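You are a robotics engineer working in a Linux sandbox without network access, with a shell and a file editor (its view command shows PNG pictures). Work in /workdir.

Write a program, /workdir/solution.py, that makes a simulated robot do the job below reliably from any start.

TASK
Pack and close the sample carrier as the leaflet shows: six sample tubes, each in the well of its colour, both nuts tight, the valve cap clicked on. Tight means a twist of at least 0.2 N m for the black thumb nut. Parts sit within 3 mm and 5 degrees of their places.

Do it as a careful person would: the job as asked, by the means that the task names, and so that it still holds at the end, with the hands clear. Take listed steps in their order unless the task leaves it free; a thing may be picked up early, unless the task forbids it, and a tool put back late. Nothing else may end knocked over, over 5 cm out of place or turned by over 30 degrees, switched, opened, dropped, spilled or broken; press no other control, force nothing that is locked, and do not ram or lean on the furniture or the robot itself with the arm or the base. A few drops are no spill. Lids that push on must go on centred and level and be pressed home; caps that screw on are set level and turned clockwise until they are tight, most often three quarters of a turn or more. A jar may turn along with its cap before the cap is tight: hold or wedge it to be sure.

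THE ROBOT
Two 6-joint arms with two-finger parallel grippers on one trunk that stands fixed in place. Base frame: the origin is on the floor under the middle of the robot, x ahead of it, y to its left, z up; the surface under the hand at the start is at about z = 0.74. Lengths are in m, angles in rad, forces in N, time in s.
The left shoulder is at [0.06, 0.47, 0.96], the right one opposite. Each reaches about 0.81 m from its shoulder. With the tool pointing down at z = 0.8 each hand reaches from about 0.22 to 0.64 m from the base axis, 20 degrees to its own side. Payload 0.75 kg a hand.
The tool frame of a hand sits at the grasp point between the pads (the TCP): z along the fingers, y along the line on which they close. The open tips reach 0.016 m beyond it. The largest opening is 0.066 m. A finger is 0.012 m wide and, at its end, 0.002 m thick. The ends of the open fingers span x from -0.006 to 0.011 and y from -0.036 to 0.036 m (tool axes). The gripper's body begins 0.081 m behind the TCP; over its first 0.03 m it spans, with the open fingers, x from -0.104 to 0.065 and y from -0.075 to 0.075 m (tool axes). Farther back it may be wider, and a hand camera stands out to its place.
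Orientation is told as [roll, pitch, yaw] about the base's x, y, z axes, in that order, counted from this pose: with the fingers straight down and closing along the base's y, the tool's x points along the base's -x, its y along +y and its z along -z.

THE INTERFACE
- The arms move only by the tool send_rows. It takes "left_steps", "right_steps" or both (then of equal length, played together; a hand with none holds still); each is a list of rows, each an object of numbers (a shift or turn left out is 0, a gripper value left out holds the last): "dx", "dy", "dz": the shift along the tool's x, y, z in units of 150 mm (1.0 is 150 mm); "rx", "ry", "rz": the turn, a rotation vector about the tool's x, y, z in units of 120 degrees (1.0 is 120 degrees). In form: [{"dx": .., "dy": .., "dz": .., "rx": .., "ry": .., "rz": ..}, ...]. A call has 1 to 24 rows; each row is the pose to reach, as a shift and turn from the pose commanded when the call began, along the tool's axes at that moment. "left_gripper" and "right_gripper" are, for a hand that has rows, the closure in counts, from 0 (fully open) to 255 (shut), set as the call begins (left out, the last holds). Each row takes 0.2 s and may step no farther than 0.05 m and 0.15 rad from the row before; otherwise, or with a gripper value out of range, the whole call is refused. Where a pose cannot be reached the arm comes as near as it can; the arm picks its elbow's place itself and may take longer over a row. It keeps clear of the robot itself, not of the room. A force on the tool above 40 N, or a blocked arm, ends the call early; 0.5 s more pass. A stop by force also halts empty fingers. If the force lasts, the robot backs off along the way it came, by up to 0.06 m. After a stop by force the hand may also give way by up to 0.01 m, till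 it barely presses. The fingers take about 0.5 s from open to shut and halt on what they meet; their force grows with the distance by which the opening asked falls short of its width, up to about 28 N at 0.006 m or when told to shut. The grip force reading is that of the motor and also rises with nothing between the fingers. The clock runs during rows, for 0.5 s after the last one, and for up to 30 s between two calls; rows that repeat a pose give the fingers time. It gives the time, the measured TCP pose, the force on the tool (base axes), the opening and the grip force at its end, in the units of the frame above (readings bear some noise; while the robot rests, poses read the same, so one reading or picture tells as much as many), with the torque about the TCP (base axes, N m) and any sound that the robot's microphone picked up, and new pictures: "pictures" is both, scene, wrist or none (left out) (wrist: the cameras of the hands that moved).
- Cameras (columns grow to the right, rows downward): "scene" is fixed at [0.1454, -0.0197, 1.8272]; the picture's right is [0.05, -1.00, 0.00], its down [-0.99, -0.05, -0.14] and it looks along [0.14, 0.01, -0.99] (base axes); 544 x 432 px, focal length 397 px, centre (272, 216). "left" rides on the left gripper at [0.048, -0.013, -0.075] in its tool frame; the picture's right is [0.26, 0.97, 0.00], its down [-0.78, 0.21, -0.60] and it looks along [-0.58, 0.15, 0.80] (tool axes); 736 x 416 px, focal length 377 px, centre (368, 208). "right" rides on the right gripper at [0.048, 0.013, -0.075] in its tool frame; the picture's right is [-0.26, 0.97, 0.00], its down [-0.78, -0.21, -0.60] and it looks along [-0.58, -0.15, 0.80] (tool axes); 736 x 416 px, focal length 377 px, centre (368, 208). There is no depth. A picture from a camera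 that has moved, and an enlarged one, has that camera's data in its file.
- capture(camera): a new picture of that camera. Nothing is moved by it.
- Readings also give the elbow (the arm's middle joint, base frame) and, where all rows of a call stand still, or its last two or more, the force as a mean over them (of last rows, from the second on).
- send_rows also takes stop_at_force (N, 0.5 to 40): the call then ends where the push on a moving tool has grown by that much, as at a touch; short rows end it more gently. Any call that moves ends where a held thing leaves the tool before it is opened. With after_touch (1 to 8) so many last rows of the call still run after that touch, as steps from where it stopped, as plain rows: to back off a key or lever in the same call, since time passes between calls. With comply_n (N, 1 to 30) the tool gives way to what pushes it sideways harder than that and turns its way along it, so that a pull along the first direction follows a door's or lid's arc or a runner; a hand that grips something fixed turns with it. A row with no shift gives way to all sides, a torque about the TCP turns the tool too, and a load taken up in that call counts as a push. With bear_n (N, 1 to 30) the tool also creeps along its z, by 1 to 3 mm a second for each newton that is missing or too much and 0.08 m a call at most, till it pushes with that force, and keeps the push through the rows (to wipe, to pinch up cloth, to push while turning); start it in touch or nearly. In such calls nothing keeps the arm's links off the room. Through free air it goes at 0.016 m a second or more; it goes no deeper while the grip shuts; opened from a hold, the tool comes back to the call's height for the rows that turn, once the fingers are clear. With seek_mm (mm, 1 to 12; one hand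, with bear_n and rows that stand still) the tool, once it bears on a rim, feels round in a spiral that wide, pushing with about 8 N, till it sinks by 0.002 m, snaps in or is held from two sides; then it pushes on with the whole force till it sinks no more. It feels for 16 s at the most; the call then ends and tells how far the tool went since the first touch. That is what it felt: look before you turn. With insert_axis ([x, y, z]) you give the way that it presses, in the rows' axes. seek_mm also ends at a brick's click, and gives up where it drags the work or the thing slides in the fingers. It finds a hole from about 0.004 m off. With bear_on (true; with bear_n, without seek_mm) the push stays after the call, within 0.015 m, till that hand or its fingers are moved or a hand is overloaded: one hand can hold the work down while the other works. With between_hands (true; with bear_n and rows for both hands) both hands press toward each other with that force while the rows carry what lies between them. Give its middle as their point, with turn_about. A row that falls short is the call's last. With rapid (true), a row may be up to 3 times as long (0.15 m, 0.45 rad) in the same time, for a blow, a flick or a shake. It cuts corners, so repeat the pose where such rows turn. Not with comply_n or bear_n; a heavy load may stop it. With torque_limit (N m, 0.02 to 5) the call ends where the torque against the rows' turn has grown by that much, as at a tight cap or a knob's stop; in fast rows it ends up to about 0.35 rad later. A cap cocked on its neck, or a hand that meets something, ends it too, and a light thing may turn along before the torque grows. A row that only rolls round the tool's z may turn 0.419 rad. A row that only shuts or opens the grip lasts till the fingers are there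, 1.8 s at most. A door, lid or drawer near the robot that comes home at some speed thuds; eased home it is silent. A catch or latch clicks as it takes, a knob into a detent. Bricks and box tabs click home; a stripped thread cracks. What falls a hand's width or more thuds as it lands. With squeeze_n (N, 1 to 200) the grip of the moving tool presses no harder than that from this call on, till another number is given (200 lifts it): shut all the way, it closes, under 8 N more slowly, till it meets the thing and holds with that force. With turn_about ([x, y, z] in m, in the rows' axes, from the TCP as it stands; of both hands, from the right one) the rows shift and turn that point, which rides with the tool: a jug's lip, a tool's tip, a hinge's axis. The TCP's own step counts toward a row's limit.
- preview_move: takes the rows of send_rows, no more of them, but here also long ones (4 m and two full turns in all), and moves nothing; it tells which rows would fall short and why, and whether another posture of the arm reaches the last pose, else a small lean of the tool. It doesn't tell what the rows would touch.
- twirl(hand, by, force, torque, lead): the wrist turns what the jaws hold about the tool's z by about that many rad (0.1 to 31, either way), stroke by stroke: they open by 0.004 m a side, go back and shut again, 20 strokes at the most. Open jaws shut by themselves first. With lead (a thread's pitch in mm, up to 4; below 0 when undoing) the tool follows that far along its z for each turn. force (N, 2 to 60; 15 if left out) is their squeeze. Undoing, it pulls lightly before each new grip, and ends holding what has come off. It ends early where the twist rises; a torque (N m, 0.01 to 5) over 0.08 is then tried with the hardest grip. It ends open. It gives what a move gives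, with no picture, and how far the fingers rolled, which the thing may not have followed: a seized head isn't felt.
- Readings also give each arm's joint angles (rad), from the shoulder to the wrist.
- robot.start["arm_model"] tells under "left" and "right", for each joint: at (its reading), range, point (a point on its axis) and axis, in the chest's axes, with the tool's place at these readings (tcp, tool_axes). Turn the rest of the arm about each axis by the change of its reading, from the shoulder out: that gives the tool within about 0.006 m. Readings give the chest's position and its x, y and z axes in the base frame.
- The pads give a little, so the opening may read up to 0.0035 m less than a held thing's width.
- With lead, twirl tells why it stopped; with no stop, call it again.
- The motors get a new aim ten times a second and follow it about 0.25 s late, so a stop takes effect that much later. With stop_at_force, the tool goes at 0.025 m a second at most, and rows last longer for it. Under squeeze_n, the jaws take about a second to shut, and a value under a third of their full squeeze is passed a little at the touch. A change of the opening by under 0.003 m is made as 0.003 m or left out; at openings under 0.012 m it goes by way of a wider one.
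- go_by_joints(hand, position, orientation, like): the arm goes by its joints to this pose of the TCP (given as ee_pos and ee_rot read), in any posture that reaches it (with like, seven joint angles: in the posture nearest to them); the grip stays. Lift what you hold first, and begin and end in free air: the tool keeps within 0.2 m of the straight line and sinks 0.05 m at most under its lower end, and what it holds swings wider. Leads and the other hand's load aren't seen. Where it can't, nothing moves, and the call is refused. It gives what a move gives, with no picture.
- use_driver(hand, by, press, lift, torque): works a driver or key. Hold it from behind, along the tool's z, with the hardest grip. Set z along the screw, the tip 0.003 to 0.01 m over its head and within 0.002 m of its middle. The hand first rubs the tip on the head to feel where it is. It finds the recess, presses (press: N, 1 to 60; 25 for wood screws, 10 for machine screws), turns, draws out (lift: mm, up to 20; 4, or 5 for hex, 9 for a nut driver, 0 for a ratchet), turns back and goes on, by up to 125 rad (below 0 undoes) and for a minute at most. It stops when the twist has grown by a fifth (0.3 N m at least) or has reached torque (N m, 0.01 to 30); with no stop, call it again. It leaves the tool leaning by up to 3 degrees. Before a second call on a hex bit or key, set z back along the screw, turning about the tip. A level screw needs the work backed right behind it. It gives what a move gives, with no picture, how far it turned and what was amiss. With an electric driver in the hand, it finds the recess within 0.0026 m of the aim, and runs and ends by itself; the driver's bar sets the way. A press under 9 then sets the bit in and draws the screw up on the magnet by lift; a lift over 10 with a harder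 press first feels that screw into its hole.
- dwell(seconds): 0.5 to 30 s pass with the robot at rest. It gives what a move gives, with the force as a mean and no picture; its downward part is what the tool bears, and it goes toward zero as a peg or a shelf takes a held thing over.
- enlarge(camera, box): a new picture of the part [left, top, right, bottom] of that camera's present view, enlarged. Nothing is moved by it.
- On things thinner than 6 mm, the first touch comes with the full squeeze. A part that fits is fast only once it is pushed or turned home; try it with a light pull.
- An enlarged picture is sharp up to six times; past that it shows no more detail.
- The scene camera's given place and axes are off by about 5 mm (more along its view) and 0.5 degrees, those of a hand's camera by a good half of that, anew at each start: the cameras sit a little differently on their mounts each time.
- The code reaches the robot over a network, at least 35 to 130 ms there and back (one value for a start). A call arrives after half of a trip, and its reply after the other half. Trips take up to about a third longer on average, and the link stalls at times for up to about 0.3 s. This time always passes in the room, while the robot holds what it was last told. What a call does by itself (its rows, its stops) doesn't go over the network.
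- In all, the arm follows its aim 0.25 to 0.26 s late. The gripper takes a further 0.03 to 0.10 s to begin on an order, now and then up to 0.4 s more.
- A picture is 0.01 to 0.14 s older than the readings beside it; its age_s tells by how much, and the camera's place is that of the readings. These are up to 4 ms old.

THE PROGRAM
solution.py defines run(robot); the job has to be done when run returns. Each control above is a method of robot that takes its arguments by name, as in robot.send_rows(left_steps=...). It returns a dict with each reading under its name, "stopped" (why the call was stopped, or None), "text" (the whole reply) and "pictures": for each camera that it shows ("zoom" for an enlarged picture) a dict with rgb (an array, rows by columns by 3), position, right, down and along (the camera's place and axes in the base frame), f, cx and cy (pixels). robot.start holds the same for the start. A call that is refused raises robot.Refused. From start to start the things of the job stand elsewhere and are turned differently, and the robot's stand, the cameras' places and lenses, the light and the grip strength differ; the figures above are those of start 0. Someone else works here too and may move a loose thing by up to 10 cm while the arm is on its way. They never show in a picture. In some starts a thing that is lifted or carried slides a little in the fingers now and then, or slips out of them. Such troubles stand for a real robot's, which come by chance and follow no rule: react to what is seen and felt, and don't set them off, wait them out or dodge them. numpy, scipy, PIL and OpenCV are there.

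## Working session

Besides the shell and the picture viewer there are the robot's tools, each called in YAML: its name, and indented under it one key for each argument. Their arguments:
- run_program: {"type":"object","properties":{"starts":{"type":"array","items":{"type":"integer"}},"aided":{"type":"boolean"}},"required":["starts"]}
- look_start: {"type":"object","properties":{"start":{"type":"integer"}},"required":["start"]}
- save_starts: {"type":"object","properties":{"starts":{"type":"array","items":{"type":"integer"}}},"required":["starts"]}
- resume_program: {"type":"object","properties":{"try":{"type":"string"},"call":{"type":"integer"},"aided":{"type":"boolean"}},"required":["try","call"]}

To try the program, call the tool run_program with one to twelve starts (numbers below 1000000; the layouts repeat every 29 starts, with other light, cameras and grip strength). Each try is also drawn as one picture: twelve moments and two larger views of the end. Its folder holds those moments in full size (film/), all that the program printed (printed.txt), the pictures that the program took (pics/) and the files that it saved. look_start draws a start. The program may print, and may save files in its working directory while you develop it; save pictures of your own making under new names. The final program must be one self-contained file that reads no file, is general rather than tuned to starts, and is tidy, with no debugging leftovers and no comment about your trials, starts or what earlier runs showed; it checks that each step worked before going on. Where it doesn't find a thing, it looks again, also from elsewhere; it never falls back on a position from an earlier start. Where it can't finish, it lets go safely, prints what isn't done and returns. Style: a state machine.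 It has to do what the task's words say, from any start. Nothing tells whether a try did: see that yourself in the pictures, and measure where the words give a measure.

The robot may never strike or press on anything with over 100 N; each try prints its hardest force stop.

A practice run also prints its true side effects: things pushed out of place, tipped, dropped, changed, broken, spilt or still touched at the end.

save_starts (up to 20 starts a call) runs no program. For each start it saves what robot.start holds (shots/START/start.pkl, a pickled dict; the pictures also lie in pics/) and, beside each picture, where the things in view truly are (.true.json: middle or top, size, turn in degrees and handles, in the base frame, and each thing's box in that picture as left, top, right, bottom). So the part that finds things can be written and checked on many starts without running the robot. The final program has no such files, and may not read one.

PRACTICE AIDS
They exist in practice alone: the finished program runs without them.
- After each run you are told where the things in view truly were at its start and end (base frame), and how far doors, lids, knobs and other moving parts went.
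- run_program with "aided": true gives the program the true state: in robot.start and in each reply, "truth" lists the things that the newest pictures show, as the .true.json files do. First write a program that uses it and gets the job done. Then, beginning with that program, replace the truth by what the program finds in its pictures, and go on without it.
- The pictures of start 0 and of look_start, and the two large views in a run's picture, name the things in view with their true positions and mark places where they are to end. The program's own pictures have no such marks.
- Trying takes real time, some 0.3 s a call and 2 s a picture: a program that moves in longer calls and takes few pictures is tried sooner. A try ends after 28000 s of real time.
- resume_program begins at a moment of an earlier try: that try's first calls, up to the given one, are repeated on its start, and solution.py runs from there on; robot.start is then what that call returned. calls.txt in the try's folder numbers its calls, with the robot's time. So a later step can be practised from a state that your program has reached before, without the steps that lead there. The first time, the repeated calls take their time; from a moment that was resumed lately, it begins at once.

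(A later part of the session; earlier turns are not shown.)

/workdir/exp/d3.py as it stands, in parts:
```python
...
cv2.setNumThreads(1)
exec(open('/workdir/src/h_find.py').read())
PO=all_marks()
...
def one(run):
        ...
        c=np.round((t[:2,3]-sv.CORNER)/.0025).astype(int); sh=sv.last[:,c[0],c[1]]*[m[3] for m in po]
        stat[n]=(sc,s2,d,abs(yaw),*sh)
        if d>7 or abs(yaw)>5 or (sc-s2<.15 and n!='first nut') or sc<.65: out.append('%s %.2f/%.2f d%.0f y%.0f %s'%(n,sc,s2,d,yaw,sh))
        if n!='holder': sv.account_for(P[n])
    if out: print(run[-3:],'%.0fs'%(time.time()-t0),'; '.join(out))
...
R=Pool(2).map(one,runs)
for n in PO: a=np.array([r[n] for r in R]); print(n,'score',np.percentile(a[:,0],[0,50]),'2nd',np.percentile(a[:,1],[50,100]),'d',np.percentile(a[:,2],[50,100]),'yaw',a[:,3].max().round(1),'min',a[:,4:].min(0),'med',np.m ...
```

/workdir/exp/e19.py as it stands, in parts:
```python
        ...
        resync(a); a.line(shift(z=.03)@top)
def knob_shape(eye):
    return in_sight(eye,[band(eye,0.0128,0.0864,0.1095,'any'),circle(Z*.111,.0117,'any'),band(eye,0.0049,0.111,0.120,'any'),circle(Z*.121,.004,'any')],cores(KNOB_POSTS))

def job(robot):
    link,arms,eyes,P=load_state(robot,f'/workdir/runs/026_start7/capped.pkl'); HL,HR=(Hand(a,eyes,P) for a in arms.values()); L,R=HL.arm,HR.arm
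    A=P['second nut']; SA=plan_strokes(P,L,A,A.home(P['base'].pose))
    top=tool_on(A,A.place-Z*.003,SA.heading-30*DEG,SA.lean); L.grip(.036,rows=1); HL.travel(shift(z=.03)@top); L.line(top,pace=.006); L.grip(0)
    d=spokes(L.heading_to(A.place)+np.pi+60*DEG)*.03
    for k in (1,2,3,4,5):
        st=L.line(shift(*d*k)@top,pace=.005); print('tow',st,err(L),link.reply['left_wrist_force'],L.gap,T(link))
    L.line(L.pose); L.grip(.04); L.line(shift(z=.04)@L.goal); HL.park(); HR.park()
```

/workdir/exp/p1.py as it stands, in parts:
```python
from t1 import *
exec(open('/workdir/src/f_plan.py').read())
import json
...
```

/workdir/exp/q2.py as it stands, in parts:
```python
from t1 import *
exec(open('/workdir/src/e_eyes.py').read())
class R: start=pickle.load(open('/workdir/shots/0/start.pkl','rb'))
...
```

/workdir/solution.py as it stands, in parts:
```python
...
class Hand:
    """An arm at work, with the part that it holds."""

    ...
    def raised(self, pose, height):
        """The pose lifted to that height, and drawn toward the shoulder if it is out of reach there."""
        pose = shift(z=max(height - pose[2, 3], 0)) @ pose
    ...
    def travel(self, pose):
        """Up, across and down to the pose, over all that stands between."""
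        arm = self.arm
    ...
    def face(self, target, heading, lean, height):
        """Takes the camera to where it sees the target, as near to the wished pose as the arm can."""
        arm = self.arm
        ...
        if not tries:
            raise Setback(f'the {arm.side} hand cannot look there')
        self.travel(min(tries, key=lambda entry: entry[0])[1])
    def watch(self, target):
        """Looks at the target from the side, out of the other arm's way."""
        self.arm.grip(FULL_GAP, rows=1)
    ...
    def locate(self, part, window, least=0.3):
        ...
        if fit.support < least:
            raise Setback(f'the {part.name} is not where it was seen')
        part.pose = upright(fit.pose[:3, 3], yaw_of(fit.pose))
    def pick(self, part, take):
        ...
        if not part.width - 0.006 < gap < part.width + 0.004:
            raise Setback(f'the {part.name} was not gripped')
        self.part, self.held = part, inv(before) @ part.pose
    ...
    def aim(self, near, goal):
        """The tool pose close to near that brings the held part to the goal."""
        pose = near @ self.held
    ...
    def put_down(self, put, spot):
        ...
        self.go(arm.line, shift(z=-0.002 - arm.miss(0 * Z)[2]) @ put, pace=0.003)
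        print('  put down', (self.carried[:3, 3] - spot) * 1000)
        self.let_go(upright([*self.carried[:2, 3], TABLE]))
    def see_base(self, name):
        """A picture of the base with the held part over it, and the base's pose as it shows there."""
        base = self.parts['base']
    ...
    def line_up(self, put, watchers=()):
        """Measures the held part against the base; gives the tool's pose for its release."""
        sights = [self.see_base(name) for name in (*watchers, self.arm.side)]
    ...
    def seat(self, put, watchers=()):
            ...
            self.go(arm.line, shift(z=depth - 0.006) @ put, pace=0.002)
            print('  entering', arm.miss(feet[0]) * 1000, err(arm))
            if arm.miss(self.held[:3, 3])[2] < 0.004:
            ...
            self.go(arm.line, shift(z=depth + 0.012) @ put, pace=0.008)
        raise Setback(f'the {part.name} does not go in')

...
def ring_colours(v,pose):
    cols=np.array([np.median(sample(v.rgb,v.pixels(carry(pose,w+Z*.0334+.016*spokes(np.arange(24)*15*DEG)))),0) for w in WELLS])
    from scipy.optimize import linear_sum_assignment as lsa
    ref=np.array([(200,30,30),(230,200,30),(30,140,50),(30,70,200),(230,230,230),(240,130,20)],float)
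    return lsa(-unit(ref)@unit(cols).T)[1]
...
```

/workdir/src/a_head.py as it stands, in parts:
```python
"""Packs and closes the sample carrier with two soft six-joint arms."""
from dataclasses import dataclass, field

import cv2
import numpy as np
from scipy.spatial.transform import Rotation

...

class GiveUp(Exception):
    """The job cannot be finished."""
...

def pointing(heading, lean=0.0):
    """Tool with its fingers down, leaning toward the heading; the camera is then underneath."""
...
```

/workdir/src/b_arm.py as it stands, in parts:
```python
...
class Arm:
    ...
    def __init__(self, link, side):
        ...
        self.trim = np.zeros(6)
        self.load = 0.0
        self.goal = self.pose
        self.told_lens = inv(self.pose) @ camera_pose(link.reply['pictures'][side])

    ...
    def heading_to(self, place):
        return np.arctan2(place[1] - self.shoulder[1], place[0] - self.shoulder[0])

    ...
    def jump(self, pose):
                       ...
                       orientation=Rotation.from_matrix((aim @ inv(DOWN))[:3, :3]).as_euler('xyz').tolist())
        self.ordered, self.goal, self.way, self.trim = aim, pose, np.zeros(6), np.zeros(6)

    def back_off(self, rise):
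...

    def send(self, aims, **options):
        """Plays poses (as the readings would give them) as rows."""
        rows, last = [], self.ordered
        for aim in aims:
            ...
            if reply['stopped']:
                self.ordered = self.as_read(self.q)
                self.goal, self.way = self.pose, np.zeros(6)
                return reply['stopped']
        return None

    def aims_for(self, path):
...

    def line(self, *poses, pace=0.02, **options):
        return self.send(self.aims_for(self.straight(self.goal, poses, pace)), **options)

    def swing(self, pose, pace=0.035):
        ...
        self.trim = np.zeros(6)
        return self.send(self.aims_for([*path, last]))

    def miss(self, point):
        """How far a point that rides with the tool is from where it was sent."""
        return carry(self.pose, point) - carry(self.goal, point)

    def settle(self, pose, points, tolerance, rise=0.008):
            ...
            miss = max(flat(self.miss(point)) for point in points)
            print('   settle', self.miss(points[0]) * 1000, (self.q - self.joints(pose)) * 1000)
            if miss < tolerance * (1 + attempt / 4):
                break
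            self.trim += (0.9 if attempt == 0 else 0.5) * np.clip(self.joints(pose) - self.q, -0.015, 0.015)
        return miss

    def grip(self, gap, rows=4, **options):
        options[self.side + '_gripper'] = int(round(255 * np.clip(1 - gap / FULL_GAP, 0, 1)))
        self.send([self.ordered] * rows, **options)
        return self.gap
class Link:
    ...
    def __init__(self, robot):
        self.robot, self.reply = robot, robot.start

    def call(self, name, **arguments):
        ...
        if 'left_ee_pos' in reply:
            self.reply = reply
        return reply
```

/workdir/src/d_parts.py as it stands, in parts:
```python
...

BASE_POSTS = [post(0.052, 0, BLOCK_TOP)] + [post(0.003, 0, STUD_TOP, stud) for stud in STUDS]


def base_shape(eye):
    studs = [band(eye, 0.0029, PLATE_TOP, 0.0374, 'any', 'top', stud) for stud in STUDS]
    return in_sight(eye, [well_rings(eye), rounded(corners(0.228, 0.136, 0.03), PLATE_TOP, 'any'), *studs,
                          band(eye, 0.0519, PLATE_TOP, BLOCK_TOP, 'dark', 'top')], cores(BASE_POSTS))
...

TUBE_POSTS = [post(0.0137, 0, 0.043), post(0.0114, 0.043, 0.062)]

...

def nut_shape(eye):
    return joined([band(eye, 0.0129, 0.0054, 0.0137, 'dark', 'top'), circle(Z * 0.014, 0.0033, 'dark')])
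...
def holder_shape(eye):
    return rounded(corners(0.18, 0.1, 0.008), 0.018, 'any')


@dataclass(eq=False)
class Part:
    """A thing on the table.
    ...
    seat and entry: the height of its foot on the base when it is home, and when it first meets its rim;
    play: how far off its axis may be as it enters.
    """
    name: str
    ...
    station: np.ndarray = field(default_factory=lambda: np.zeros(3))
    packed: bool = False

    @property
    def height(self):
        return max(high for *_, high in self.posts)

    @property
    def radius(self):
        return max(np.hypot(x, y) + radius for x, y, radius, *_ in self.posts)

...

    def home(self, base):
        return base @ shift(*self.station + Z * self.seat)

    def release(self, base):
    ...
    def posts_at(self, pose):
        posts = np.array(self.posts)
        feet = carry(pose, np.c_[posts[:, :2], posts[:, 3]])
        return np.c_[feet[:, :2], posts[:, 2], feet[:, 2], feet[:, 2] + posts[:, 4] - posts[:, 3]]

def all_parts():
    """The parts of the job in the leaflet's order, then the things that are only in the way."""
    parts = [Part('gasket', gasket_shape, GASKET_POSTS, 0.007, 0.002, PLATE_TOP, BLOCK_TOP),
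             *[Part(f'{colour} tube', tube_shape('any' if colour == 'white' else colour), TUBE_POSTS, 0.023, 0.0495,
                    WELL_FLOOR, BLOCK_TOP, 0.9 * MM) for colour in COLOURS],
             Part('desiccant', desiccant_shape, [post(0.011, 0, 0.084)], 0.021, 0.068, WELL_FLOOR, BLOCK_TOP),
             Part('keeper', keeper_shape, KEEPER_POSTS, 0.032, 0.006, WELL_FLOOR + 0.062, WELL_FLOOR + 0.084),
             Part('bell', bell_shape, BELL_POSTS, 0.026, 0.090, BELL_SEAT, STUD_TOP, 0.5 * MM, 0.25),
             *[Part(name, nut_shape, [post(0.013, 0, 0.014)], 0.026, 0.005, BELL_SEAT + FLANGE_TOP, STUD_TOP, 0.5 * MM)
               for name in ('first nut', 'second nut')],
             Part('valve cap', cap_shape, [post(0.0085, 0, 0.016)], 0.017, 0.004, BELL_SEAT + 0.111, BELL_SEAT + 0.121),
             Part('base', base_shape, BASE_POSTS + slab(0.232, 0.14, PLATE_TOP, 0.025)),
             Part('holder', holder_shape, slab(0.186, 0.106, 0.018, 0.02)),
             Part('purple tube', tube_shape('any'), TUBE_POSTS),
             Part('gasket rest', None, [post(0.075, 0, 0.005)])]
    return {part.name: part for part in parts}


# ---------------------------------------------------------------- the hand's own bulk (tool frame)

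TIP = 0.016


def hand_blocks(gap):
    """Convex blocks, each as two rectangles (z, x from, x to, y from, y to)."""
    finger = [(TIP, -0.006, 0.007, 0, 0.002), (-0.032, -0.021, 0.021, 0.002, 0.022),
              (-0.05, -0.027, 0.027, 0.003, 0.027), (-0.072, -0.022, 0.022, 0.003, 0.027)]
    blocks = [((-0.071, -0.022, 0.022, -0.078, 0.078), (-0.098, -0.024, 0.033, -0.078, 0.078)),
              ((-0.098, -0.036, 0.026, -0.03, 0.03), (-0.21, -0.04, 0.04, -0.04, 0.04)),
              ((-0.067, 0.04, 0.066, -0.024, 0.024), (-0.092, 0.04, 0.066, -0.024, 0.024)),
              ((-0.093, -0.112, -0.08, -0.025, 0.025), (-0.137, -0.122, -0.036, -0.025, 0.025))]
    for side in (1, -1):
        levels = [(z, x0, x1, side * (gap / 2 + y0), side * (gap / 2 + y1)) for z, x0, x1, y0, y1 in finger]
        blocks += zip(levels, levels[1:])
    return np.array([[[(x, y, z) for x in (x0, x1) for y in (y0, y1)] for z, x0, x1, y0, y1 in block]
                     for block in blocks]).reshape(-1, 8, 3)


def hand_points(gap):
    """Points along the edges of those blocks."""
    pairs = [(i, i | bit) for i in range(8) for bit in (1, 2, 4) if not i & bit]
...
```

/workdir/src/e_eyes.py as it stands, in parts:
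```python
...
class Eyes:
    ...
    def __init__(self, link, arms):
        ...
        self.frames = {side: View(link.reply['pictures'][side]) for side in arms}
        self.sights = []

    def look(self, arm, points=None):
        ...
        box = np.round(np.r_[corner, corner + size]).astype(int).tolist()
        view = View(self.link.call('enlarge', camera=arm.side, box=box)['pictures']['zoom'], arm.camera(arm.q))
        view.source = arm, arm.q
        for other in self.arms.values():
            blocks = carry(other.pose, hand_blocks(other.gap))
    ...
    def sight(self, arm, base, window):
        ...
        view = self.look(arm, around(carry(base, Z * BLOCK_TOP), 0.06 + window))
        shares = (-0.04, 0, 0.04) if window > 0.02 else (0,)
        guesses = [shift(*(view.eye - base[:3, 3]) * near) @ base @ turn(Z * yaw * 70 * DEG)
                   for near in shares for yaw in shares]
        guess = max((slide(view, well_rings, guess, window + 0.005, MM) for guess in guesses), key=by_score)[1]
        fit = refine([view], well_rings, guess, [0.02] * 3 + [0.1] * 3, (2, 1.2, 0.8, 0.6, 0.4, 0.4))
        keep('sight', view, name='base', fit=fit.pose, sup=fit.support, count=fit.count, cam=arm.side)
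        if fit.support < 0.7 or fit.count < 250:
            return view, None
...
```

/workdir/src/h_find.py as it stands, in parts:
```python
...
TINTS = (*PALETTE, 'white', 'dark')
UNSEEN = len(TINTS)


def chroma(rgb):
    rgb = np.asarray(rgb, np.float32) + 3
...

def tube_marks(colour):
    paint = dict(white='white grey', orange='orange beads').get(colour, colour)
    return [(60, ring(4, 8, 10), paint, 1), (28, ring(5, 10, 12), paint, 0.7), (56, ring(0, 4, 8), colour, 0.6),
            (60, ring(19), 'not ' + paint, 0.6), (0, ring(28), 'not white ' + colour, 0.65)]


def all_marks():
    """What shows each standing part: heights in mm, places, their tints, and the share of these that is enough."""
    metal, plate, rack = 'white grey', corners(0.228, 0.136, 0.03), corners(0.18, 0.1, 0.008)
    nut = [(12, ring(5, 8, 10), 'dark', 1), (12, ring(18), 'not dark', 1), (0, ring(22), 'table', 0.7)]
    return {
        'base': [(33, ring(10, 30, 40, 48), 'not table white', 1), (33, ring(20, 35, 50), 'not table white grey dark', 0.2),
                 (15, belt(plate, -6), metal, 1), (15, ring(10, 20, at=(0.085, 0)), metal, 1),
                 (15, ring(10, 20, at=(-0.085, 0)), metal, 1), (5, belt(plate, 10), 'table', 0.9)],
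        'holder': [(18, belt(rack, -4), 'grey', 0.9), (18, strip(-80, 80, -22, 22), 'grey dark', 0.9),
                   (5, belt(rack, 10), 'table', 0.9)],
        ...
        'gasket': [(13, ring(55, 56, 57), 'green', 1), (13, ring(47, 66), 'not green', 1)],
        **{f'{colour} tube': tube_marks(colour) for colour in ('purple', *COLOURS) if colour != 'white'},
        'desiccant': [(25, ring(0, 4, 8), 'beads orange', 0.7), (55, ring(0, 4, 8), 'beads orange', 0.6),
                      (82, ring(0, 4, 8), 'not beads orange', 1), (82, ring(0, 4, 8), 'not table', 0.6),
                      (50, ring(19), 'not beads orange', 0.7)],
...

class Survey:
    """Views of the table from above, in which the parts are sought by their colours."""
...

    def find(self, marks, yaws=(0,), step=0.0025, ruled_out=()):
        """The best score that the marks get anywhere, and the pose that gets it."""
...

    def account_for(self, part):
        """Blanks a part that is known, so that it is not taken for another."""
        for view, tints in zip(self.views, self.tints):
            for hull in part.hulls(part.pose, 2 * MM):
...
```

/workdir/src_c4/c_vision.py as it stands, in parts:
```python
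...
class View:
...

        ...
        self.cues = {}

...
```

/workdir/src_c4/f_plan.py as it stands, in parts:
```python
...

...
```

```bash
cd /workdir && python3 - <<'EOF'
s=open('src/h_find.py').read()
s=s.replace('''    return [(60, ring(4, 8, 10), paint, 1), (28, ring(5, 10, 12), paint, 0.7), (56, ring(0, 4, 8), colour, 0.6),
            (60, ring(19), 'not ' + paint, 0.6), (0, ring(28), 'not white ' + colour, 0.65)]''','''    return [(60, ring(4, 8, 10), paint, 1), (28, ring(5, 10, 12), 'not table', 0.9), (56, ring(0, 4, 8), colour, 0.6),
            (60, ring(19), 'not ' + paint, 0.6), (15, ring(24, 34), 'table', 0.6)]''')
s=s.replace('''            for hull in part.hulls(part.pose, 2 * MM):
                cv2.fillConvexPoly(tints, cv2.convexHull(np.int32(view.pixels(hull))), UNSEEN)''','''            covered = np.zeros_like(tints)
            for hull in part.hulls(part.pose, 2 * MM):
                cv2.fillConvexPoly(covered, cv2.convexHull(np.int32(view.pixels(hull))), 1)
            if part.name == 'holder':
                tints[(covered > 0) & np.isin(tints, [TINTS.index('grey'), TINTS.index('dark')])] = TINTS.index('table')
            else:
                tints[covered > 0] = UNSEEN''')
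s=s.replace("(82, ring(0, 4, 8), 'not table', 0.6),","(82, ring(0, 4, 8), 'not table', 0.6), (15, ring(24, 34), 'table', 0.6),")
open('src/h_find.py','w').write(s)
s=open('exp/d3.py').read()
s=s.replace("        if n!='holder': sv.account_for(P[n])","        sv.account_for(P[n])")
s=s.replace("        stat[n]=(sc,s2,d,abs(yaw),*sh)","""        z=t[2,3]-TABLE; vs=[v for v in sv.views if v.shows(v.pixels(carry(p,[[0,0,P[n].height/2]])))[0]] or sv.views
        f=refine(vs,P[n].shape,shift(z=z)@p,[5*MM,5*MM,.2*MM,.001,.001,.05],(6,4,3,2)); d2=flat(f.pose[:3,3]-t[:3,3])*1000; y2=wrapped(yaw_of(f.pose)-yaw_of(t),np.pi)/DEG*big
        stat[n]=(sc,s2,d,abs(yaw),d2,abs(y2),f.support,*sh)""")
s=s.replace("'min',a[:,4:].min(0),'med',np.median(a[:,4:],0)","'| d',np.percentile(a[:,4],[50,100]).round(1),'yaw',a[:,5].max().round(1),'sup',np.percentile(a[:,6],[0,50])")
open('exp/d3.py','w').write(s)
EOF
cd exp; export OMP_NUM_THREADS=1 OPENBLAS_NUM_THREADS=1; time python3 d3.py
```

```text
121 5s purple tube 0.77/0.43 d11 y0 [0.93 0.37 0.93 0.85 0.87]
127 5s holder 0.96/0.69 d7 y0 [0.94 0.94 0.74]; desiccant 0.61/0.52 d7 y0 [0.24 0.1  0.94 0.88 0.91 0.94]; white tube 0.91/0.76 d1 y0 [0.93 0.8  0.89 0.52 0.84]
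129 5s white tube 0.89/0.78 d2 y0 [0.94 0.72 0.82 0.73 0.85]
130 5s purple tube 0.72/0.42 d10 y0 [0.91 0.37 0.97 0.96 0.87]; desiccant 0.98/0.54 d7 y0 [0.92 0.92 0.96 0.9  0.87 0.71]
131 5s purple tube 0.71/0.44 d10 y0 [0.95 0.38 0.97 0.95 0.85]; desiccant 0.98/0.54 d9 y0 [0.97 0.95 0.97 0.96 0.85 0.68]
136 5s holder 0.99/0.89 d2 y-0 [0.97 0.94 0.89]; purple tube 0.70/0.44 d10 y0 [0.95 0.33 0.97 0.96 0.86]
137 5s orange tube 0.98/0.43 d8 y0 [0.84 0.9  0.94 0.79 0.9 ]; desiccant 0.74/0.52 d7 y0 [0.34 0.13 0.95 0.95 0.9  0.91]
138 5s purple tube 0.72/0.43 d12 y0 [0.93 0.29 0.97 0.92 0.86]; white tube 0.72/0.69 d416 y0 [0.89 0.38 0.87 0.92 0.85]
116 5s bell 0.90/0.76 d5 y-1 [0.95 0.97 0.91 0.67 0.95]
120 5s bell 0.80/0.72 d430 y-20 [0.75 0.92 0.51 0.71 0.6 ]; white tube 0.94/0.87 d1 y0 [0.92 0.82 0.93 0.83 0.89]
124 5s yellow tube 0.76/0.43 d7 y0 [0.66 0.44 0.6  0.88 0.85]; blue tube 0.77/0.43 d8 y0 [0.42 0.55 0.47 0.75 0.73]; white tube 0.74/0.71 d7 y0 [0.85 0.54 0.72 0.81 0.89]; valve cap 0.92/0.80 d2 y0 [0.91 0.9  0.88]
125 5s bell 0.86/0.70 d6 y7 [0.91 0.44 0.96 0.72 0.71]; purple tube 0.77/0.43 d7 y0 [0.9  0.43 0.97 0.96 0.86]; white tube 0.79/0.79 d516 y0 [0.76 0.54 0.83 0.92 0.89]
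126 5s purple tube 0.73/0.43 d8 y0 [0.92 0.44 0.97 0.95 0.87]
133 5s purple tube 0.73/0.43 d8 y0 [0.97 0.49 0.97 0.92 0.86]; desiccant 0.66/0.53 d7 y0 [0.29 0.08 0.94 0.92 0.91 0.93]; white tube 0.75/0.71 d429 y0 [0.82 0.4  0.84 0.88 0.87]
135 5s bell 0.91/0.72 d86 y-1 [0.35 0.01 0.02 0.62 0.02]; yellow tube 0.91/0.42 d8 y0 [0.69 0.8  0.84 0.87 0.85]; orange tube 0.96/0.45 d7 y0 [0.94 0.82 0.37 0.78 0.84]
139 5s second nut 0.89/0.78 d1 y0 [0.93 0.85 0.91]
base score [0.92 0.95] 2nd [0.47 0.57] d [2.45 4.55] yaw 2.8 | d [0.3 0.6] yaw 0.4 sup [0.64 0.81]
holder score [0.84 0.99] 2nd [0.71 0.89] d [2.98 7.23] yaw 3.1 | d [1.4 6.6] yaw 0.5 sup [0.39 0.6 ]
keeper score [0.94 0.96] 2nd [0.59 0.67] d [1.76 4.29] yaw 0.0 | d [1.4 2.8] yaw 0.0 sup [0.71 0.92]
bell score [0.8  0.93] 2nd [0.69 0.78] d [  2.79 429.6 ] yaw 19.9 | d [  1.2 432.4] yaw 18.6 sup [0.19 0.78]
gasket score [0.91 0.94] 2nd [0.39 0.44] d [1.36 3.5 ] yaw 0.0 | d [1.1 3.1] yaw 0.0 sup [0.76 0.91]
purple tube score [0.69 0.75] 2nd [0.43 0.44] d [ 5.78 11.81] yaw 0.0 | d [ 4.5 12.2] yaw 0.0 sup [0.28 0.45]
red tube score [0.8  0.93] 2nd [0.44 0.57] d [2.43 5.94] yaw 0.0 | d [1.2 3.7] yaw 0.0 sup [0.41 0.68]
yellow tube score [0.75 0.94] 2nd [0.43 0.44] d [1.5  7.95] yaw 0.0 | d [1.  8.9] yaw 0.0 sup [0.24 0.63]
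green tube score [0.85 0.94] 2nd [0.43 0.71] d [1.45 5.12] yaw 0.0 | d [1.1 3.6] yaw 0.0 sup [0.45 0.63]
blue tube score [0.77 0.95] 2nd [0.43 0.56] d [1.59 7.62] yaw 0.0 | d [0.9 7.6] yaw 0.0 sup [0.43 0.74]
orange tube score [0.75 0.94] 2nd [0.44 0.49] d [3.73 7.6 ] yaw 0.0 | d [1.2 4.4] yaw 0.0 sup [0.51 0.72]
desiccant score [0.61 0.97] 2nd [0.53 0.74] d [4.63 8.51] yaw 0.0 | d [1.2 7.2] yaw 0.0 sup [0.24 0.59]
white tube score [0.72 0.92] 2nd [0.76 0.87] d [  2.43 516.46] yaw 0.0 | d [  1.8 512.2] yaw 0.0 sup [0.11 0.76]
first nut score [0.93 0.95] 2nd [0.94 0.97] d [1.76 6.08] yaw 0.0 | d [0.8 3. ] yaw 0.0 sup [0.9 1. ]
second nut score [0.89 0.94] 2nd [0.71 0.79] d [2.47 4.59] yaw 0.0 | d [1.2 2.9] yaw 0.0 sup [0.78 1.  ]
valve cap score [0.91 0.96] 2nd [0.44 0.8 ] d [1.99 3.87] yaw 0.0 | d [0.8 3. ] yaw 0.0 sup [0.73 0.89]
real	1m3.041s
user	1m52.:00s
sys	0m1.628s
```

```bash
cd /workdir && grep -h -i "torque\|twist\|heard\|left the" runs/02[0-7]*/printed.txt runs/01*/printed.txt | cut -c1-220 | sort | uniq | awk 'NR%4==1' | head -20; python3 - <<'EOF'
import pickle
s=pickle.load(open('shots/0/start.pkl','rb')); print(s.keys())
EOF
cat exp/p3.py | head -30
```

```text
    return self.blank[name].pose @ twist(self.scene_errors)
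0.25 stopped in row 6 (left hand): the torque grew turn 7.4 tq -0.06 [-0.7  0.6] gap 23.9 t 2.5 nut z776 y-109 nut z777 y-60
1 ['9:0.30', '18:0.35', '28:0.20', '37:0.33', '47:-0.01stopped in row 3 (left hand): the held thing left the tool; the commanded pose is now the measured one', '55:0.07'] 0.0 19.6
SETBACK the left arm was stopped: stopped in row 1 (left hand): the held thing left the tool; the commanded pose is now the measured one
the twist at the wrist rose to the torque asked for ['fingers rolled: 0.122', 'strokes: 2', 'stopped: the twist at the wrist rose to the torque asked for'] ell z822 y-86 nut z776 y-105 nut z777 y-68 [ 1.86 -6.13  2.11  0
dict_keys(['stopped', 'text', 'time_s', 'left_ee_pos', 'left_ee_rot', 'left_wrist_force', 'left_ft_torque', 'left_finger_gap', 'left_gripper_force', 'left_joint angles', 'left_elbow', 'right_ee_pos', 'right_ee_rot', 'right_wrist_force', 'right_ft_torque', 'right_finger_gap', 'right_gripper_force', 'right_joint angles', 'right_elbow', 'chest position', 'chest axes', 'pictures', 'arm_model'])
from p1 import *
for s in range(29):
    P=world(s); B=P['base'].pose
    st=sorted(carry(B,STUDS),key=lambda p:flat(p-L.shoulder))
    h=P['holder'].pose
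    print(s,B[:2,3].round(3).tolist(),round(yaw_of(B)/DEG),'near L%.3f'%flat(st[0]-L.shoulder),'far',st[1][:2].round(3).tolist(),'L%.3f R%.3f'%(flat(st[1]-L.shoulder),flat(st[1]-R.shoulder)),'holder',None if h is None else (h[:2,3].round(3).tolist(),round(yaw_of(h)/DEG)),'rest',None if P['gasket'].pose is None else P['gasket'].place[:2].round(2).tolist())
```

```bash
cd /workdir && python3 - <<'EOF'
import re
def sub(f,a,b,n=1):
    s=open(f).read(); assert a in s,(f,a); open(f,'w').write(s.replace(a,b) if n==0 else s.replace(a,b,n))
A,B,C,D,E='src/a_head.py','src/b_arm.py','src/c_vision.py','src/d_parts.py','src/e_eyes.py'
sub(A,'''from dataclasses import dataclass, field
''','''from collections import Counter
from dataclasses import dataclass, field
from enum import Enum, auto
''')
sub(A,'from scipy.spatial','from scipy.optimize import linear_sum_assignment\nfrom scipy.spatial')
sub(A,'''class GiveUp(''','''class Stopped(Setback):
    """The robot ended a move early."""


class GiveUp(''')
sub(A,'''def pointing(''','''def lies(pose):
    return pose[2, 2] < 0.5


def bearing(vector):
    return np.arctan2(vector[1], vector[0])


def levelled(pose):
    """The nearest pose in which a thing stands or lies on a level top."""
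    if lies(pose):
        return upright(pose[:3, 3], bearing(pose[:3, 2])) @ turn(Y * np.pi / 2)
    return upright(pose[:3, 3], yaw_of(pose))


def pointing(''')
sub(B,'''        self.load = 0.0
''','''        self.load = 0.0
        self.astray = False
''')
sub(B,'''        self.ordered, self.goal, self.way, self.trim = aim, pose, np.zeros(6), np.zeros(6)
''','''        self.ordered, self.goal, self.way, self.trim, self.astray = aim, pose, np.zeros(6), np.zeros(6), False
''')
sub(B,'''                self.ordered = self.as_read(self.q)
                self.goal, self.way = self.pose, np.zeros(6)
                return reply['stopped']
        return None
''','''                self.astray = True
                raise Stopped(reply['stopped'])
''')
sub(B,"        return self.send(self.aims_for(self.straight(","        self.send(self.aims_for(self.straight(")
sub(B,'''        return self.send(self.aims_for([*path, last]))
''','''        self.send(self.aims_for([*path, last]))
        if np.linalg.norm(self.miss(0 * Z)) > 0.035:
            self.astray = True
            raise Stopped(f'the {self.side} arm did not get where it was sent')
''')
sub(B,"            print('   settle', self.miss(points[0]) * 1000, (self.q - self.joints(pose)) * 1000)\n","")
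sub(B,"        return miss\n","        say('settle', attempt, miss * 1000)  # dev\n")
sub(B,"        return np.arctan2(place[1] - self.shoulder[1], place[0] - self.shoulder[0])","        return bearing(place - self.shoulder)")
sub(B,'''        self.robot, self.reply = robot, robot.start
''','''        self.robot, self.reply, self.clicks = robot, robot.start, 0
''')
sub(B,'''            self.reply = reply
''','''            self.reply = reply
            self.clicks += any(sound in reply['text'] for sound in ('snap', 'click'))
        spy(name, reply)  # dev
''')
sub(C,'''    def __init__(self, picture, pose=None):
        self.rgb = picture['rgb'].astype(np.float32)''','''    def __init__(self, picture, pose=None, gain=1.0):
        self.rgb = np.float32(gain) * picture['rgb']''')
sub(C,'''        self.cues = {}
''','''        self.cues = {}
        self.tints = self.joints = None
''')
open(C,'a').write('''

def sought(view, shape, pose, middle, window):
    """The pose shifted level, by up to window metres, to where the view shows the shape best."""
    place = carry(pose, middle)
    moved = carry(slide(view, shape, pose, window, 0.7 * MM)[1], middle)
    return shift(*view.on_plane(view.pixels(moved), place[2]) - place) @ pose
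''')
sub(E,'''        self.sights = []
''','''        self.gains = {side: np.clip(180 / np.median(frame.rgb[:60, :, 1]), 1, 2) for side, frame in self.frames.items()}
        self.sights = []
''')
sub(E,'''        view = View(self.link.call('enlarge', camera=arm.side, box=box)['pictures']['zoom'], arm.camera(arm.q))
        view.source = arm, arm.q
''','''        picture = self.link.call('enlarge', camera=arm.side, box=box)['pictures']['zoom']
        view = View(picture, arm.camera(arm.q), self.gains[arm.side])
''')
sub(C,"        self.tints = self.joints = None\n","        self.tints = None\n")
sub(E,'''        shares = (-0.04, 0, 0.04) if window > 0.02 else (0,)
        guesses = [shift(*(view.eye - base[:3, 3]) * near) @ base @ turn(Z * yaw * 70 * DEG)
                   for near in shares for yaw in shares]
''','''        nearer, yaws = ((-0.04, 0, 0.04), (-7, -3.5, 0, 3.5, 7)) if window > 0.02 else ((0,), (0,))
        guesses = [shift(*(view.eye - base[:3, 3]) * share) @ base @ turn(Z * yaw * DEG) for share in nearer for yaw in yaws]
''')
sub(E,"cam=arm.side)\n","cam=arm.side)  # dev\n")
# parts
sub(D,'''def nut_shape(eye):''','''def knob_shape(eye):
    return in_sight(eye, [band(eye, 0.0128, 0.0864, 0.1095, 'any'), circle(Z * 0.111, 0.0117, 'any'),
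                          band(eye, 0.0049, 0.111, 0.120, 'any'), circle(Z * 0.121, 0.004, 'any')], cores(KNOB_POSTS))


def carrier_shape(eye):
    """The base's plate with the bell's flange on it."""
    flange = flange_shape(eye - Z * BELL_SEAT)
    flange.points += Z * BELL_SEAT
    return in_sight(eye, [plate_shape(eye), flange], [post(0.057, 0.03, 0.107)])


def stud_shape(eye):
    return joined([band(eye, 0.0029, 0.0, 0.0084, 'any', 'top'), circle(Z * 0.009, 0.0023, 'any')])


def nut_shape(eye):''')
sub(D,'''def base_shape(eye):''','''def plate_shape(eye):
    return rounded(PLATE, PLATE_TOP, 'any')


def base_shape(eye):''')
sub(D,"[well_rings(eye), rounded(corners(0.228, 0.136, 0.03), PLATE_TOP, 'any'), *studs,","[well_rings(eye), plate_shape(eye), *studs,")
sub(D,"BASE_POSTS = [","PLATE, RACK = corners(0.228, 0.136, 0.03), corners(0.18, 0.1, 0.008)\nBASE_POSTS = [")
sub(D,"rounded(corners(0.18, 0.1, 0.008), 0.018, 'any')","rounded(RACK, 0.018, 'any')")
sub(D,'''    packed: bool = False
''','''    packed: bool = False
    handled: bool = False
    proud: float = 0.0
    missed_at: list = field(default_factory=list)
''')
sub(D,'''    play: how far off its axis may be as it enters.
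''','''    play: how far off its axis may be as it enters; station: its place on the base;
    proud: how far a nut has still to be screwed down; missed_at: where a close look did not show it.
''')
sub(D,'''    def home(self, base):
        return base @ shift(*self.station + Z * self.seat)
''','''    @property
    def middle(self):
        return carry(self.pose, Z * self.height / 2)

    def home(self, base):
        return base @ shift(*self.station + Z * (self.seat + self.proud))
''')
sub(D,'''        posts = np.array(self.posts)
''','''        if lies(pose):
            axis = carry(pose, np.linspace(0.004, self.height - 0.004, 7)[:, None] * Z)
            return np.array([post(self.radius, TABLE, z + self.radius, (x, y)) for x, y, z in axis])
        posts = np.array(self.posts)
''')
s=open(D).read()
i,j=s.index('def all_parts():'),s.index("# ---------------------------------------------------------------- the hand's own bulk")
s=s[:i]+'''def all_parts():
    """The parts of the job in the leaflet's order, then the things that are only in the way."""
    return [Part('gasket', gasket_shape, GASKET_POSTS, 0.007, 0.002, PLATE_TOP, BLOCK_TOP),
            *[Part(f'{colour} tube', tube_shape('any' if colour == 'white' else colour), TUBE_POSTS, 0.023, 0.0495,
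                   WELL_FLOOR, BLOCK_TOP, 0.9 * MM) for colour in COLOURS],
            Part('desiccant', desiccant_shape, [post(0.0105, 0, 0.084)], 0.021, 0.068, WELL_FLOOR, BLOCK_TOP),
            Part('keeper', keeper_shape, KEEPER_POSTS, 0.032, 0.006, WELL_FLOOR + 0.062, WELL_FLOOR + 0.084),
            Part('bell', bell_shape, BELL_POSTS, 0.026, 0.090, BELL_SEAT, STUD_TOP, 0.5 * MM, 0.25),
            *[Part(name, nut_shape, [post(0.013, 0, 0.014)], 0.026, 0.005, BELL_SEAT + FLANGE_TOP, STUD_TOP, 0.5 * MM)
              for name in ('first nut', 'second nut')],
            Part('valve cap', cap_shape, [post(0.0085, 0, 0.016)], 0.017, 0.004, BELL_SEAT + 0.111, BELL_SEAT + 0.121),
            Part('base', base_shape, BASE_POSTS + slab(0.232, 0.14, PLATE_TOP, 0.025)),
            Part('holder', holder_shape, slab(0.186, 0.106, 0.018, 0.02)),
            Part('purple tube', tube_shape('any'), TUBE_POSTS),
            Part('gasket rest', None, [post(0.075, 0, 0.01)])]


class Bench(dict):
    """All things by their names."""

    def __init__(self):
        super().__init__((part.name, part) for part in all_parts())
        self.base = self['base']
        self.nuts = self['first nut'], self['second nut']
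        self.leaflet = None

    @property
    def packed(self):
        return [part for part in self.values() if part.packed]

    @property
    def unpacked(self):
        return [part for part in self.values() if part.seat and not part.packed]

    def posts(self, *without):
        return np.concatenate([part.posts_at(part.pose) for part in self.values()
                               if part.pose is not None and part not in without])

    def set_base(self, pose):
        self.base.pose = upright([*pose[:2, 3], TABLE], yaw_of(pose))
        for part in self.packed:
            part.pose = part.home(self.base.pose)

    def shape_among_packed(self, part):
        """The part's shape at its home, less what the block and the other packed parts hide of it."""
        home = part.home(np.eye(4))
        posts = np.concatenate([BASE_POSTS[:1]] + [other.posts_at(other.home(np.eye(4))) for other in self.packed
                                                   if other is not part and other.name not in ('gasket', 'bell')])
        posts = cores(posts - [*home[:2, 3], 0, home[2, 3], home[2, 3]])
        return lambda eye: in_sight(eye, [part.shape(eye)], posts)


'''+s[j:]
open(D,'w').write(s)

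F='src/f_plan.py'
sub(F,'''    def __init__(self, parts, part, pose, gap):
        self.points = hand_points(gap)
        self.place = pose[:3, 3]
        posts = standing_posts(parts, part)''','''    def __init__(self, bench, part, pose, gap):
        self.points = hand_points(gap)
        self.place = pose[:3, 3]
        posts = bench.posts(part)''')
sub(F,"        self.own = np.array([row for row in part.posts_at(pose) if row[4] < self.place[2] + part.tips] or PLATFORM)\n        self.leaflet = max(parts['base'].place[0] + 0.13, self.place[0] + part.radius + 0.015)",
"""        below = [] if lies(pose) else [row for row in part.posts_at(pose) if row[4] < self.place[2] + part.tips]
        self.own = np.array(below or PLATFORM)
        self.leaflet = max(bench.leaflet, part.posts_at(pose)[:, 0].max() + part.posts[0][2] + 0.015)""")
s=open(F).read()
i,j=s.index('def standing_posts'),s.index('@dataclass\nclass Plan')
s=s[:i]+s[j:]
s=s.replace('standing_posts(parts, part)','bench.posts(part)').replace('(parts, ','(bench, ').replace("inward = np.arctan2(*(parts['base'].place - site.place)[1::-1])","inward = bearing(bench.base.place - site.place)")
s=s.replace('''def plan_move(bench, arm, part, goal, leans=LEANS, headings=HEADINGS):''','''def cheapest(plans):
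    return min((plan for plan in plans if plan and plan.cost < np.inf), key=lambda plan: plan.cost, default=None)


def plan_move(bench, arm, part, goal):''').replace('for lean in leans:','for lean in LEANS:').replace('for heading in headings]','for heading in HEADINGS]').replace('enumerate(headings)','enumerate(HEADINGS)')
s=s.replace('''    best = None
    for lean in LEANS:''','''    plans = []
    for lean in LEANS:''').replace('''                    if cost < (best.cost if best else np.inf):
                        best = Plan(arm, take, puts[i], cost)
    return best
''','''                    plans.append(Plan(arm, take, puts[i], cost, goal))
    return cheapest(plans)


def plan_righting(bench, arm, part, spot):
    """The best way to stand a lying part up at the spot; if there is none, to lay it there better turned."""
    start = Site(bench, part, part.pose, part.width + OPEN_BY)
    grip = min(part.tips + 0.002, part.height - 0.008)
    plans = []
    for slant in np.array([30, 40, 50, 60, 70, 90, 90.1]) * DEG:
        for side in (1, -1):
            hold = shift(z=grip) @ turn(Z * np.pi * (side < 0)) @ pointing(0, side * slant) @ shift(z=-PAD)
            take = part.pose @ hold
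            take_cost = start.cost(arm, take, 0.1)
            if take_cost == np.inf:
                continue
            if slant < 80 * DEG:
                goals, extra = [upright(spot, heading) for heading in HEADINGS], 0
            else:
                outward = upright(spot + Z * part.radius, arm.heading_to(spot) + np.pi) @ turn(Y * np.pi / 2)
                goals, extra = [outward @ shift(z=-part.height / 2)], 20
            end = Site(bench, part, goals[0], part.width + RELEASE_BY)
            plans += [Plan(arm, take, goal @ hold, take_cost + end.cost(arm, goal @ hold, 0.1) + extra, goal) for goal in goals]
    return cheapest(plans)
''').replace('''    put: np.ndarray
    cost: float
''','''    put: np.ndarray
    cost: float
    goal: np.ndarray
''').replace('"""Tool poses to take a part and to put it down."""','"""Tool poses to take a part and to put it down at the goal."""').replace('30, 40, 50, 60, 70, 90, 90.1','30, 40, 50, 60, 70, 90')
s=s.replace('''    best = None
    for lean in np.arange(-10''','''    plans = []
    for lean in np.arange(-10''').replace('''                if best is None or cost < best.cost:
                    best = Strokes(arm, lean, heading, arc, cost)
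    return best''','''                plans.append(Strokes(arm, lean, heading, arc, cost))
    return cheapest(plans)


@dataclass
class Tow:
    """Tool poses along which a hand drags the carrier by a nut."""
    arm: Arm
    path: list
    cost: float


def dragged(base, station, way):
    """The carrier's poses as the nut at that station is drawn along; its other end trails like a cart's axle."""
    while True:
        place = carry(base, station) + 5 * MM * way
        base = upright(place, bearing(place - carry(base, -1.1 * station)) - bearing(station)) @ shift(*-station)
        yield base


def plan_tow(bench, arm, arms, nut):
    """The shortest free drag that brings the other stud within a hand's reach, or None."""
    base, posts = bench.base.pose, bench.posts(bench.base, *bench.packed)
    outline = np.r_[plate_shape(Z).points - Z * PLATE_TOP, STUDS]
    least_room = min(0.012, clearance(carry(base, outline), posts) - MM)
    site = Site(bench, nut, nut.pose, nut.width + 0.008)
    grips = [tool_on(nut, nut.place - 3 * MM * Z, heading, lean) for heading in HEADINGS for lean in LEANS]
    grips = [(cost, tool) for cost, tool in ((site.cost(arm, tool, 0.04), tool) for tool in grips) if cost < np.inf]
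    plans = []
    for way in spokes(HEADINGS):
        track = []
        for pose in dragged(base, nut.station, way):
            track.append(pose @ inv(base))
            edge = carry(pose, outline)
            if len(track) > 56 or clearance(edge, posts) < least_room or edge[:, 0].max() > bench.leaflet + 0.01:
                break
            if any(flat(carry(pose, -nut.station) - other.shoulder) < EASY_REACH[other.side] for other in arms):
                pushed = max(-way @ unit(base[:3, :3] @ nut.station), 0)
                for cost, tool in grips:
                    path = [tool] + [moved @ tool for moved in track]
                    if min(arm.margin(path[-1]), arm.margin(path[len(path) // 2])) > 0.05:
                        across = 1 - abs(way @ path[len(path) // 2][:3, 1])
                        plans.append(Tow(arm, path, len(track) / 10 + 2 * pushed + across + 0.3 * cost))
                break
    return cheapest(plans)
''').replace("LEAFLET_SLOPE = 0.4\n","LEAFLET_SLOPE = 0.4\nEASY_REACH = dict(left=0.545, right=0.66)\n")
open(F,'w').write(s)

H='src/h_find.py'
s=open(H).read()
s=s.replace("(28, ring(5, 10, 12), 'not table', 0.9)","(28, ring(5, 10, 12), 'not table', 0.75)")
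s=s.replace("    metal, plate, rack = 'white grey', corners(0.228, 0.136, 0.03), corners(0.18, 0.1, 0.008)\n","    metal = 'white grey'\n").replace('belt(plate','belt(PLATE').replace('belt(rack','belt(RACK')
s=s.replace('''def all_marks():
    """What shows each standing part: heights in mm, places, their tints, and the share of these that is enough."""''','''def standing_marks():
    """What shows each part, in the order of search: heights in mm, places, their tints, the share that is enough."""''')
s=s.replace('''class Survey:''','''def lying_marks(part):
    """The same for a part on its side, with its axis along x; none for one that cannot lie so."""
    if part.name == 'desiccant':
        return [(11, strip(14, 40, -6, 0, 6), 'beads orange', 0.9), (11, strip(44, 70, -6, 0, 6), 'beads orange', 0.9),
                (11, np.r_[strip(-6, 6, 0), strip(78, 90, 0)], 'not beads orange', 0.9),
                (11, strip(0, 84, -18, 18), 'table', 0.7)]
    if part.name.endswith('tube'):
        paint = PAINTS[part.name.split()[0]]
        return [(14, strip(20, 38, -10, 0, 10), paint + ' white grey', 0.8), (14, strip(53, 60, -7, 0, 7), paint, 0.9),
                (14, strip(67, 72, -6, 0, 6), 'not ' + paint, 0.8), (14, strip(0, 10, -6, 0, 6), 'not ' + paint, 0.6),
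                (14, strip(15, 62, -20, 20), 'table', 0.7)]
    return []


class Survey:''')
s=s.replace('''def tube_marks(colour):
    paint = dict(white='white grey', orange='orange beads').get(colour, colour)
''','''def tube_marks(colour):
    paint = PAINTS[colour]
''').replace("UNSEEN = len(TINTS)\n","UNSEEN = len(TINTS)\nPAINTS = {**{tint: tint for tint in TINTS}, 'white': 'white grey', 'orange': 'orange beads'}\nRESTING = np.array([5 * MM, 5 * MM, 0.2 * MM, 0.001, 0.001, 0.08])\n")
i,j=s.index('    def find('),s.index('    def account_for')
s=s[:i]+'''    def candidates(self, marks, yaws):
        """Scores and poses of the places where the marks agree best, the best first."""
        step = 0.005 if abs(marks[-1][1]).max() > 0.09 or len(marks) > 4 and len(yaws) > 1 else 0.0025
        counts, scores = [self.counts(height * MM, names, step) for height, _, names, _ in marks], []
        for yaw in yaws:
            shares = np.minimum([self.shares(count, places @ turn(Z * yaw)[:2, :2].T / step) / enough
                                 for count, (_, places, _, enough) in zip(counts, marks)], 1)
            scores.append(np.sqrt(shares.min(0) * shares.mean(0)))
        best, turns = np.max(scores, 0), np.argmax(scores, 0)
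        for _ in range(4):
            cell = np.unravel_index(best.argmax(), best.shape)
            if best[cell] > 0.52:
                yield best[cell], upright([*self.CORNER + step * np.array(cell), TABLE], yaws[turns[cell]])
            cv2.circle(best, (int(cell[1]), int(cell[0])), int(0.02 / step), 0, -1)

    def proven(self, part, shape, pose):
        """The pose fitted to the shape's edges, and the share of these that show."""
        middle = carry(pose, [Z * part.height / 2])
        views = [view for view in self.views if view.shows(view.pixels(middle))[0]] or self.views
        slack = (RESTING.reshape(2, 3) @ abs(pose[:3, :3])).ravel()
        fit = refine(views, shape, pose, slack, (6, 4, 3, 2))
        return fit.support, levelled(fit.pose)

    def seek(self, part, marks, shape, foot=lambda place: 0.0):
        """How well the part shows where it shows best, and its pose there; foot tells on what it stands at a place."""
        turnable = part.radius > 0.07
        postures = [(marks, HEADINGS / 2 if turnable else [0.0], np.eye(4))]
        if part.handled and lying_marks(part):
            postures.append((lying_marks(part), HEADINGS, shift(z=part.radius) @ turn(Y * np.pi / 2)))
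        found = [(0.0, None)]
        for marks, yaws, posture in postures:
            for score, pose in self.candidates(marks, yaws):
                support, pose = self.proven(part, shape, shift(z=foot(pose[:3, 3])) @ pose @ posture)
                doubts = sum(flat(pose[:3, 3] - old[:3, 3]) < 0.015 and lies(old) == lies(pose) for old in part.missed_at)
                found.append((0.6 * score + 0.4 * support - 0.1 * doubts, pose))
                if found[-1][0] > 0.8:
                    break
        return max(found, key=by_score)

    def share(self, place, height, places, names):
        """The share of pixels at those places round a place that have one of the tints."""
        points = np.c_[places + place[:2], np.full(len(places), TABLE + height)]
        tints = []
        for view in self.views:
            pixels = view.pixels(points)
            tints += [TINTS[view.tints[row, column]] for column, row in np.int32(pixels[view.shows(pixels)].round())]
        return np.isin(tints, names.split()).sum() / (len(tints) + 1)

'''+s[j:]
open(H,'w').write(s)
EOF
cat > src/g_hand.py <<'EOF'


# ---------------------------------------------------------------- handling parts

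STANDING = np.array([4 * MM, 4 * MM, 1 * MM, 0.3 * DEG, 0.3 * DEG, 3 * DEG])
BASE_SLACK = np.array([2 * MM, 2 * MM, 1 * MM, 0.25 * DEG, 0.25 * DEG, 1 * DEG])
HELD = np.array([1 * MM, 1 * MM, 1 * MM, 2 * DEG, 2 * DEG, 2 * DEG])
NUT_GAP, PITCH = 0.035, 1 * MM


class Hand:
    """An arm at work, with the part that it holds."""

    def __init__(self, arm, eyes, bench):
        self.arm, self.eyes, self.bench = arm, eyes, bench
        self.part = self.held = None
        self.rest = shift(*arm.shoulder + [0.17, 0, 0.05]) @ pointing(0)

    @property
    def carried(self):
        return self.arm.pose @ self.held

    def look(self, points=None):
        return self.eyes.look(self.arm, points)

    def raised(self, pose, height):
        """The pose lifted to that height, and drawn toward the shoulder if it is out of reach there."""
        pose = shift(z=max(height - pose[2, 3], 0)) @ pose
        inward = -5 * MM * spokes(self.arm.heading_to(pose[:3, 3]))
        for _ in range(16):
            if self.arm.joints(pose)[2] > JOINT_LOW[2] - 0.05:
                break
            pose = shift(*inward) @ pose
        return pose

    def travel(self, pose):
        """Up, across and down to the pose, over all that stands between."""
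        arm, top = self.arm, TABLE + 0.125
        if self.bench.base.pose is not None:
            posts = np.r_[self.bench.posts(self.part), PLATFORM]
            track = np.linspace(arm.goal[:2, 3], pose[:2, 3], 20)
            apart = np.linalg.norm(track[:, None] - posts[:, :2], axis=2).min(0) - posts[:, 2]
            reach = 0.09 + min(flat(track[-1] - track[0]), 0.1) + (self.part.radius if self.part else 0)
            top = posts[apart < reach, 4].max(initial=TABLE + 0.03)
        bulk = hand_points(arm.gap)
        if self.part:
            bulk = np.r_[bulk, self.part.bounds(self.held, 0)]
        height = top + 0.025 - min((bulk @ end[2, :3]).min() for end in (arm.goal, pose))
        if arm.goal[2, 3] < height - 0.003:
            arm.line(self.raised(arm.goal, height), pace=0.03)
        arm.swing(self.raised(pose, height))
        if pose[2, 3] < height - 0.003:
            arm.line(pose, pace=0.025)

    def park(self):
        if flat(self.arm.goal[:3, 3] - self.rest[:3, 3]) > 0.03:
            self.travel(self.rest)

    def face(self, target, heading, lean, height):
        """Takes the camera to where it sees the target, as near to the wished pose as the arm can."""
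        arm = self.arm
        tries = [(abs(turned) + 2 * abs(leant) + 4 * lifted, gaze(arm, target, heading + turned, lean + leant, height + lifted))
                 for turned in np.arange(-6, 6) * 30 * DEG for leant in np.arange(-2, 4) * 10 * DEG for lifted in (0, 0.04)]
        tries = [(cost, pose) for cost, pose in tries if arm.margin(pose) > 0.03 and pose[0, 3] < max(target[0], 0.4) + 0.02]
        if not tries:
            raise Setback(f'the {arm.side} hand cannot look there')
        arm.grip(FULL_GAP, rows=1)
        self.travel(min(tries, key=by_score)[1])

    def watch(self, target):
        """Looks at the target from the side, out of the other arm's way."""
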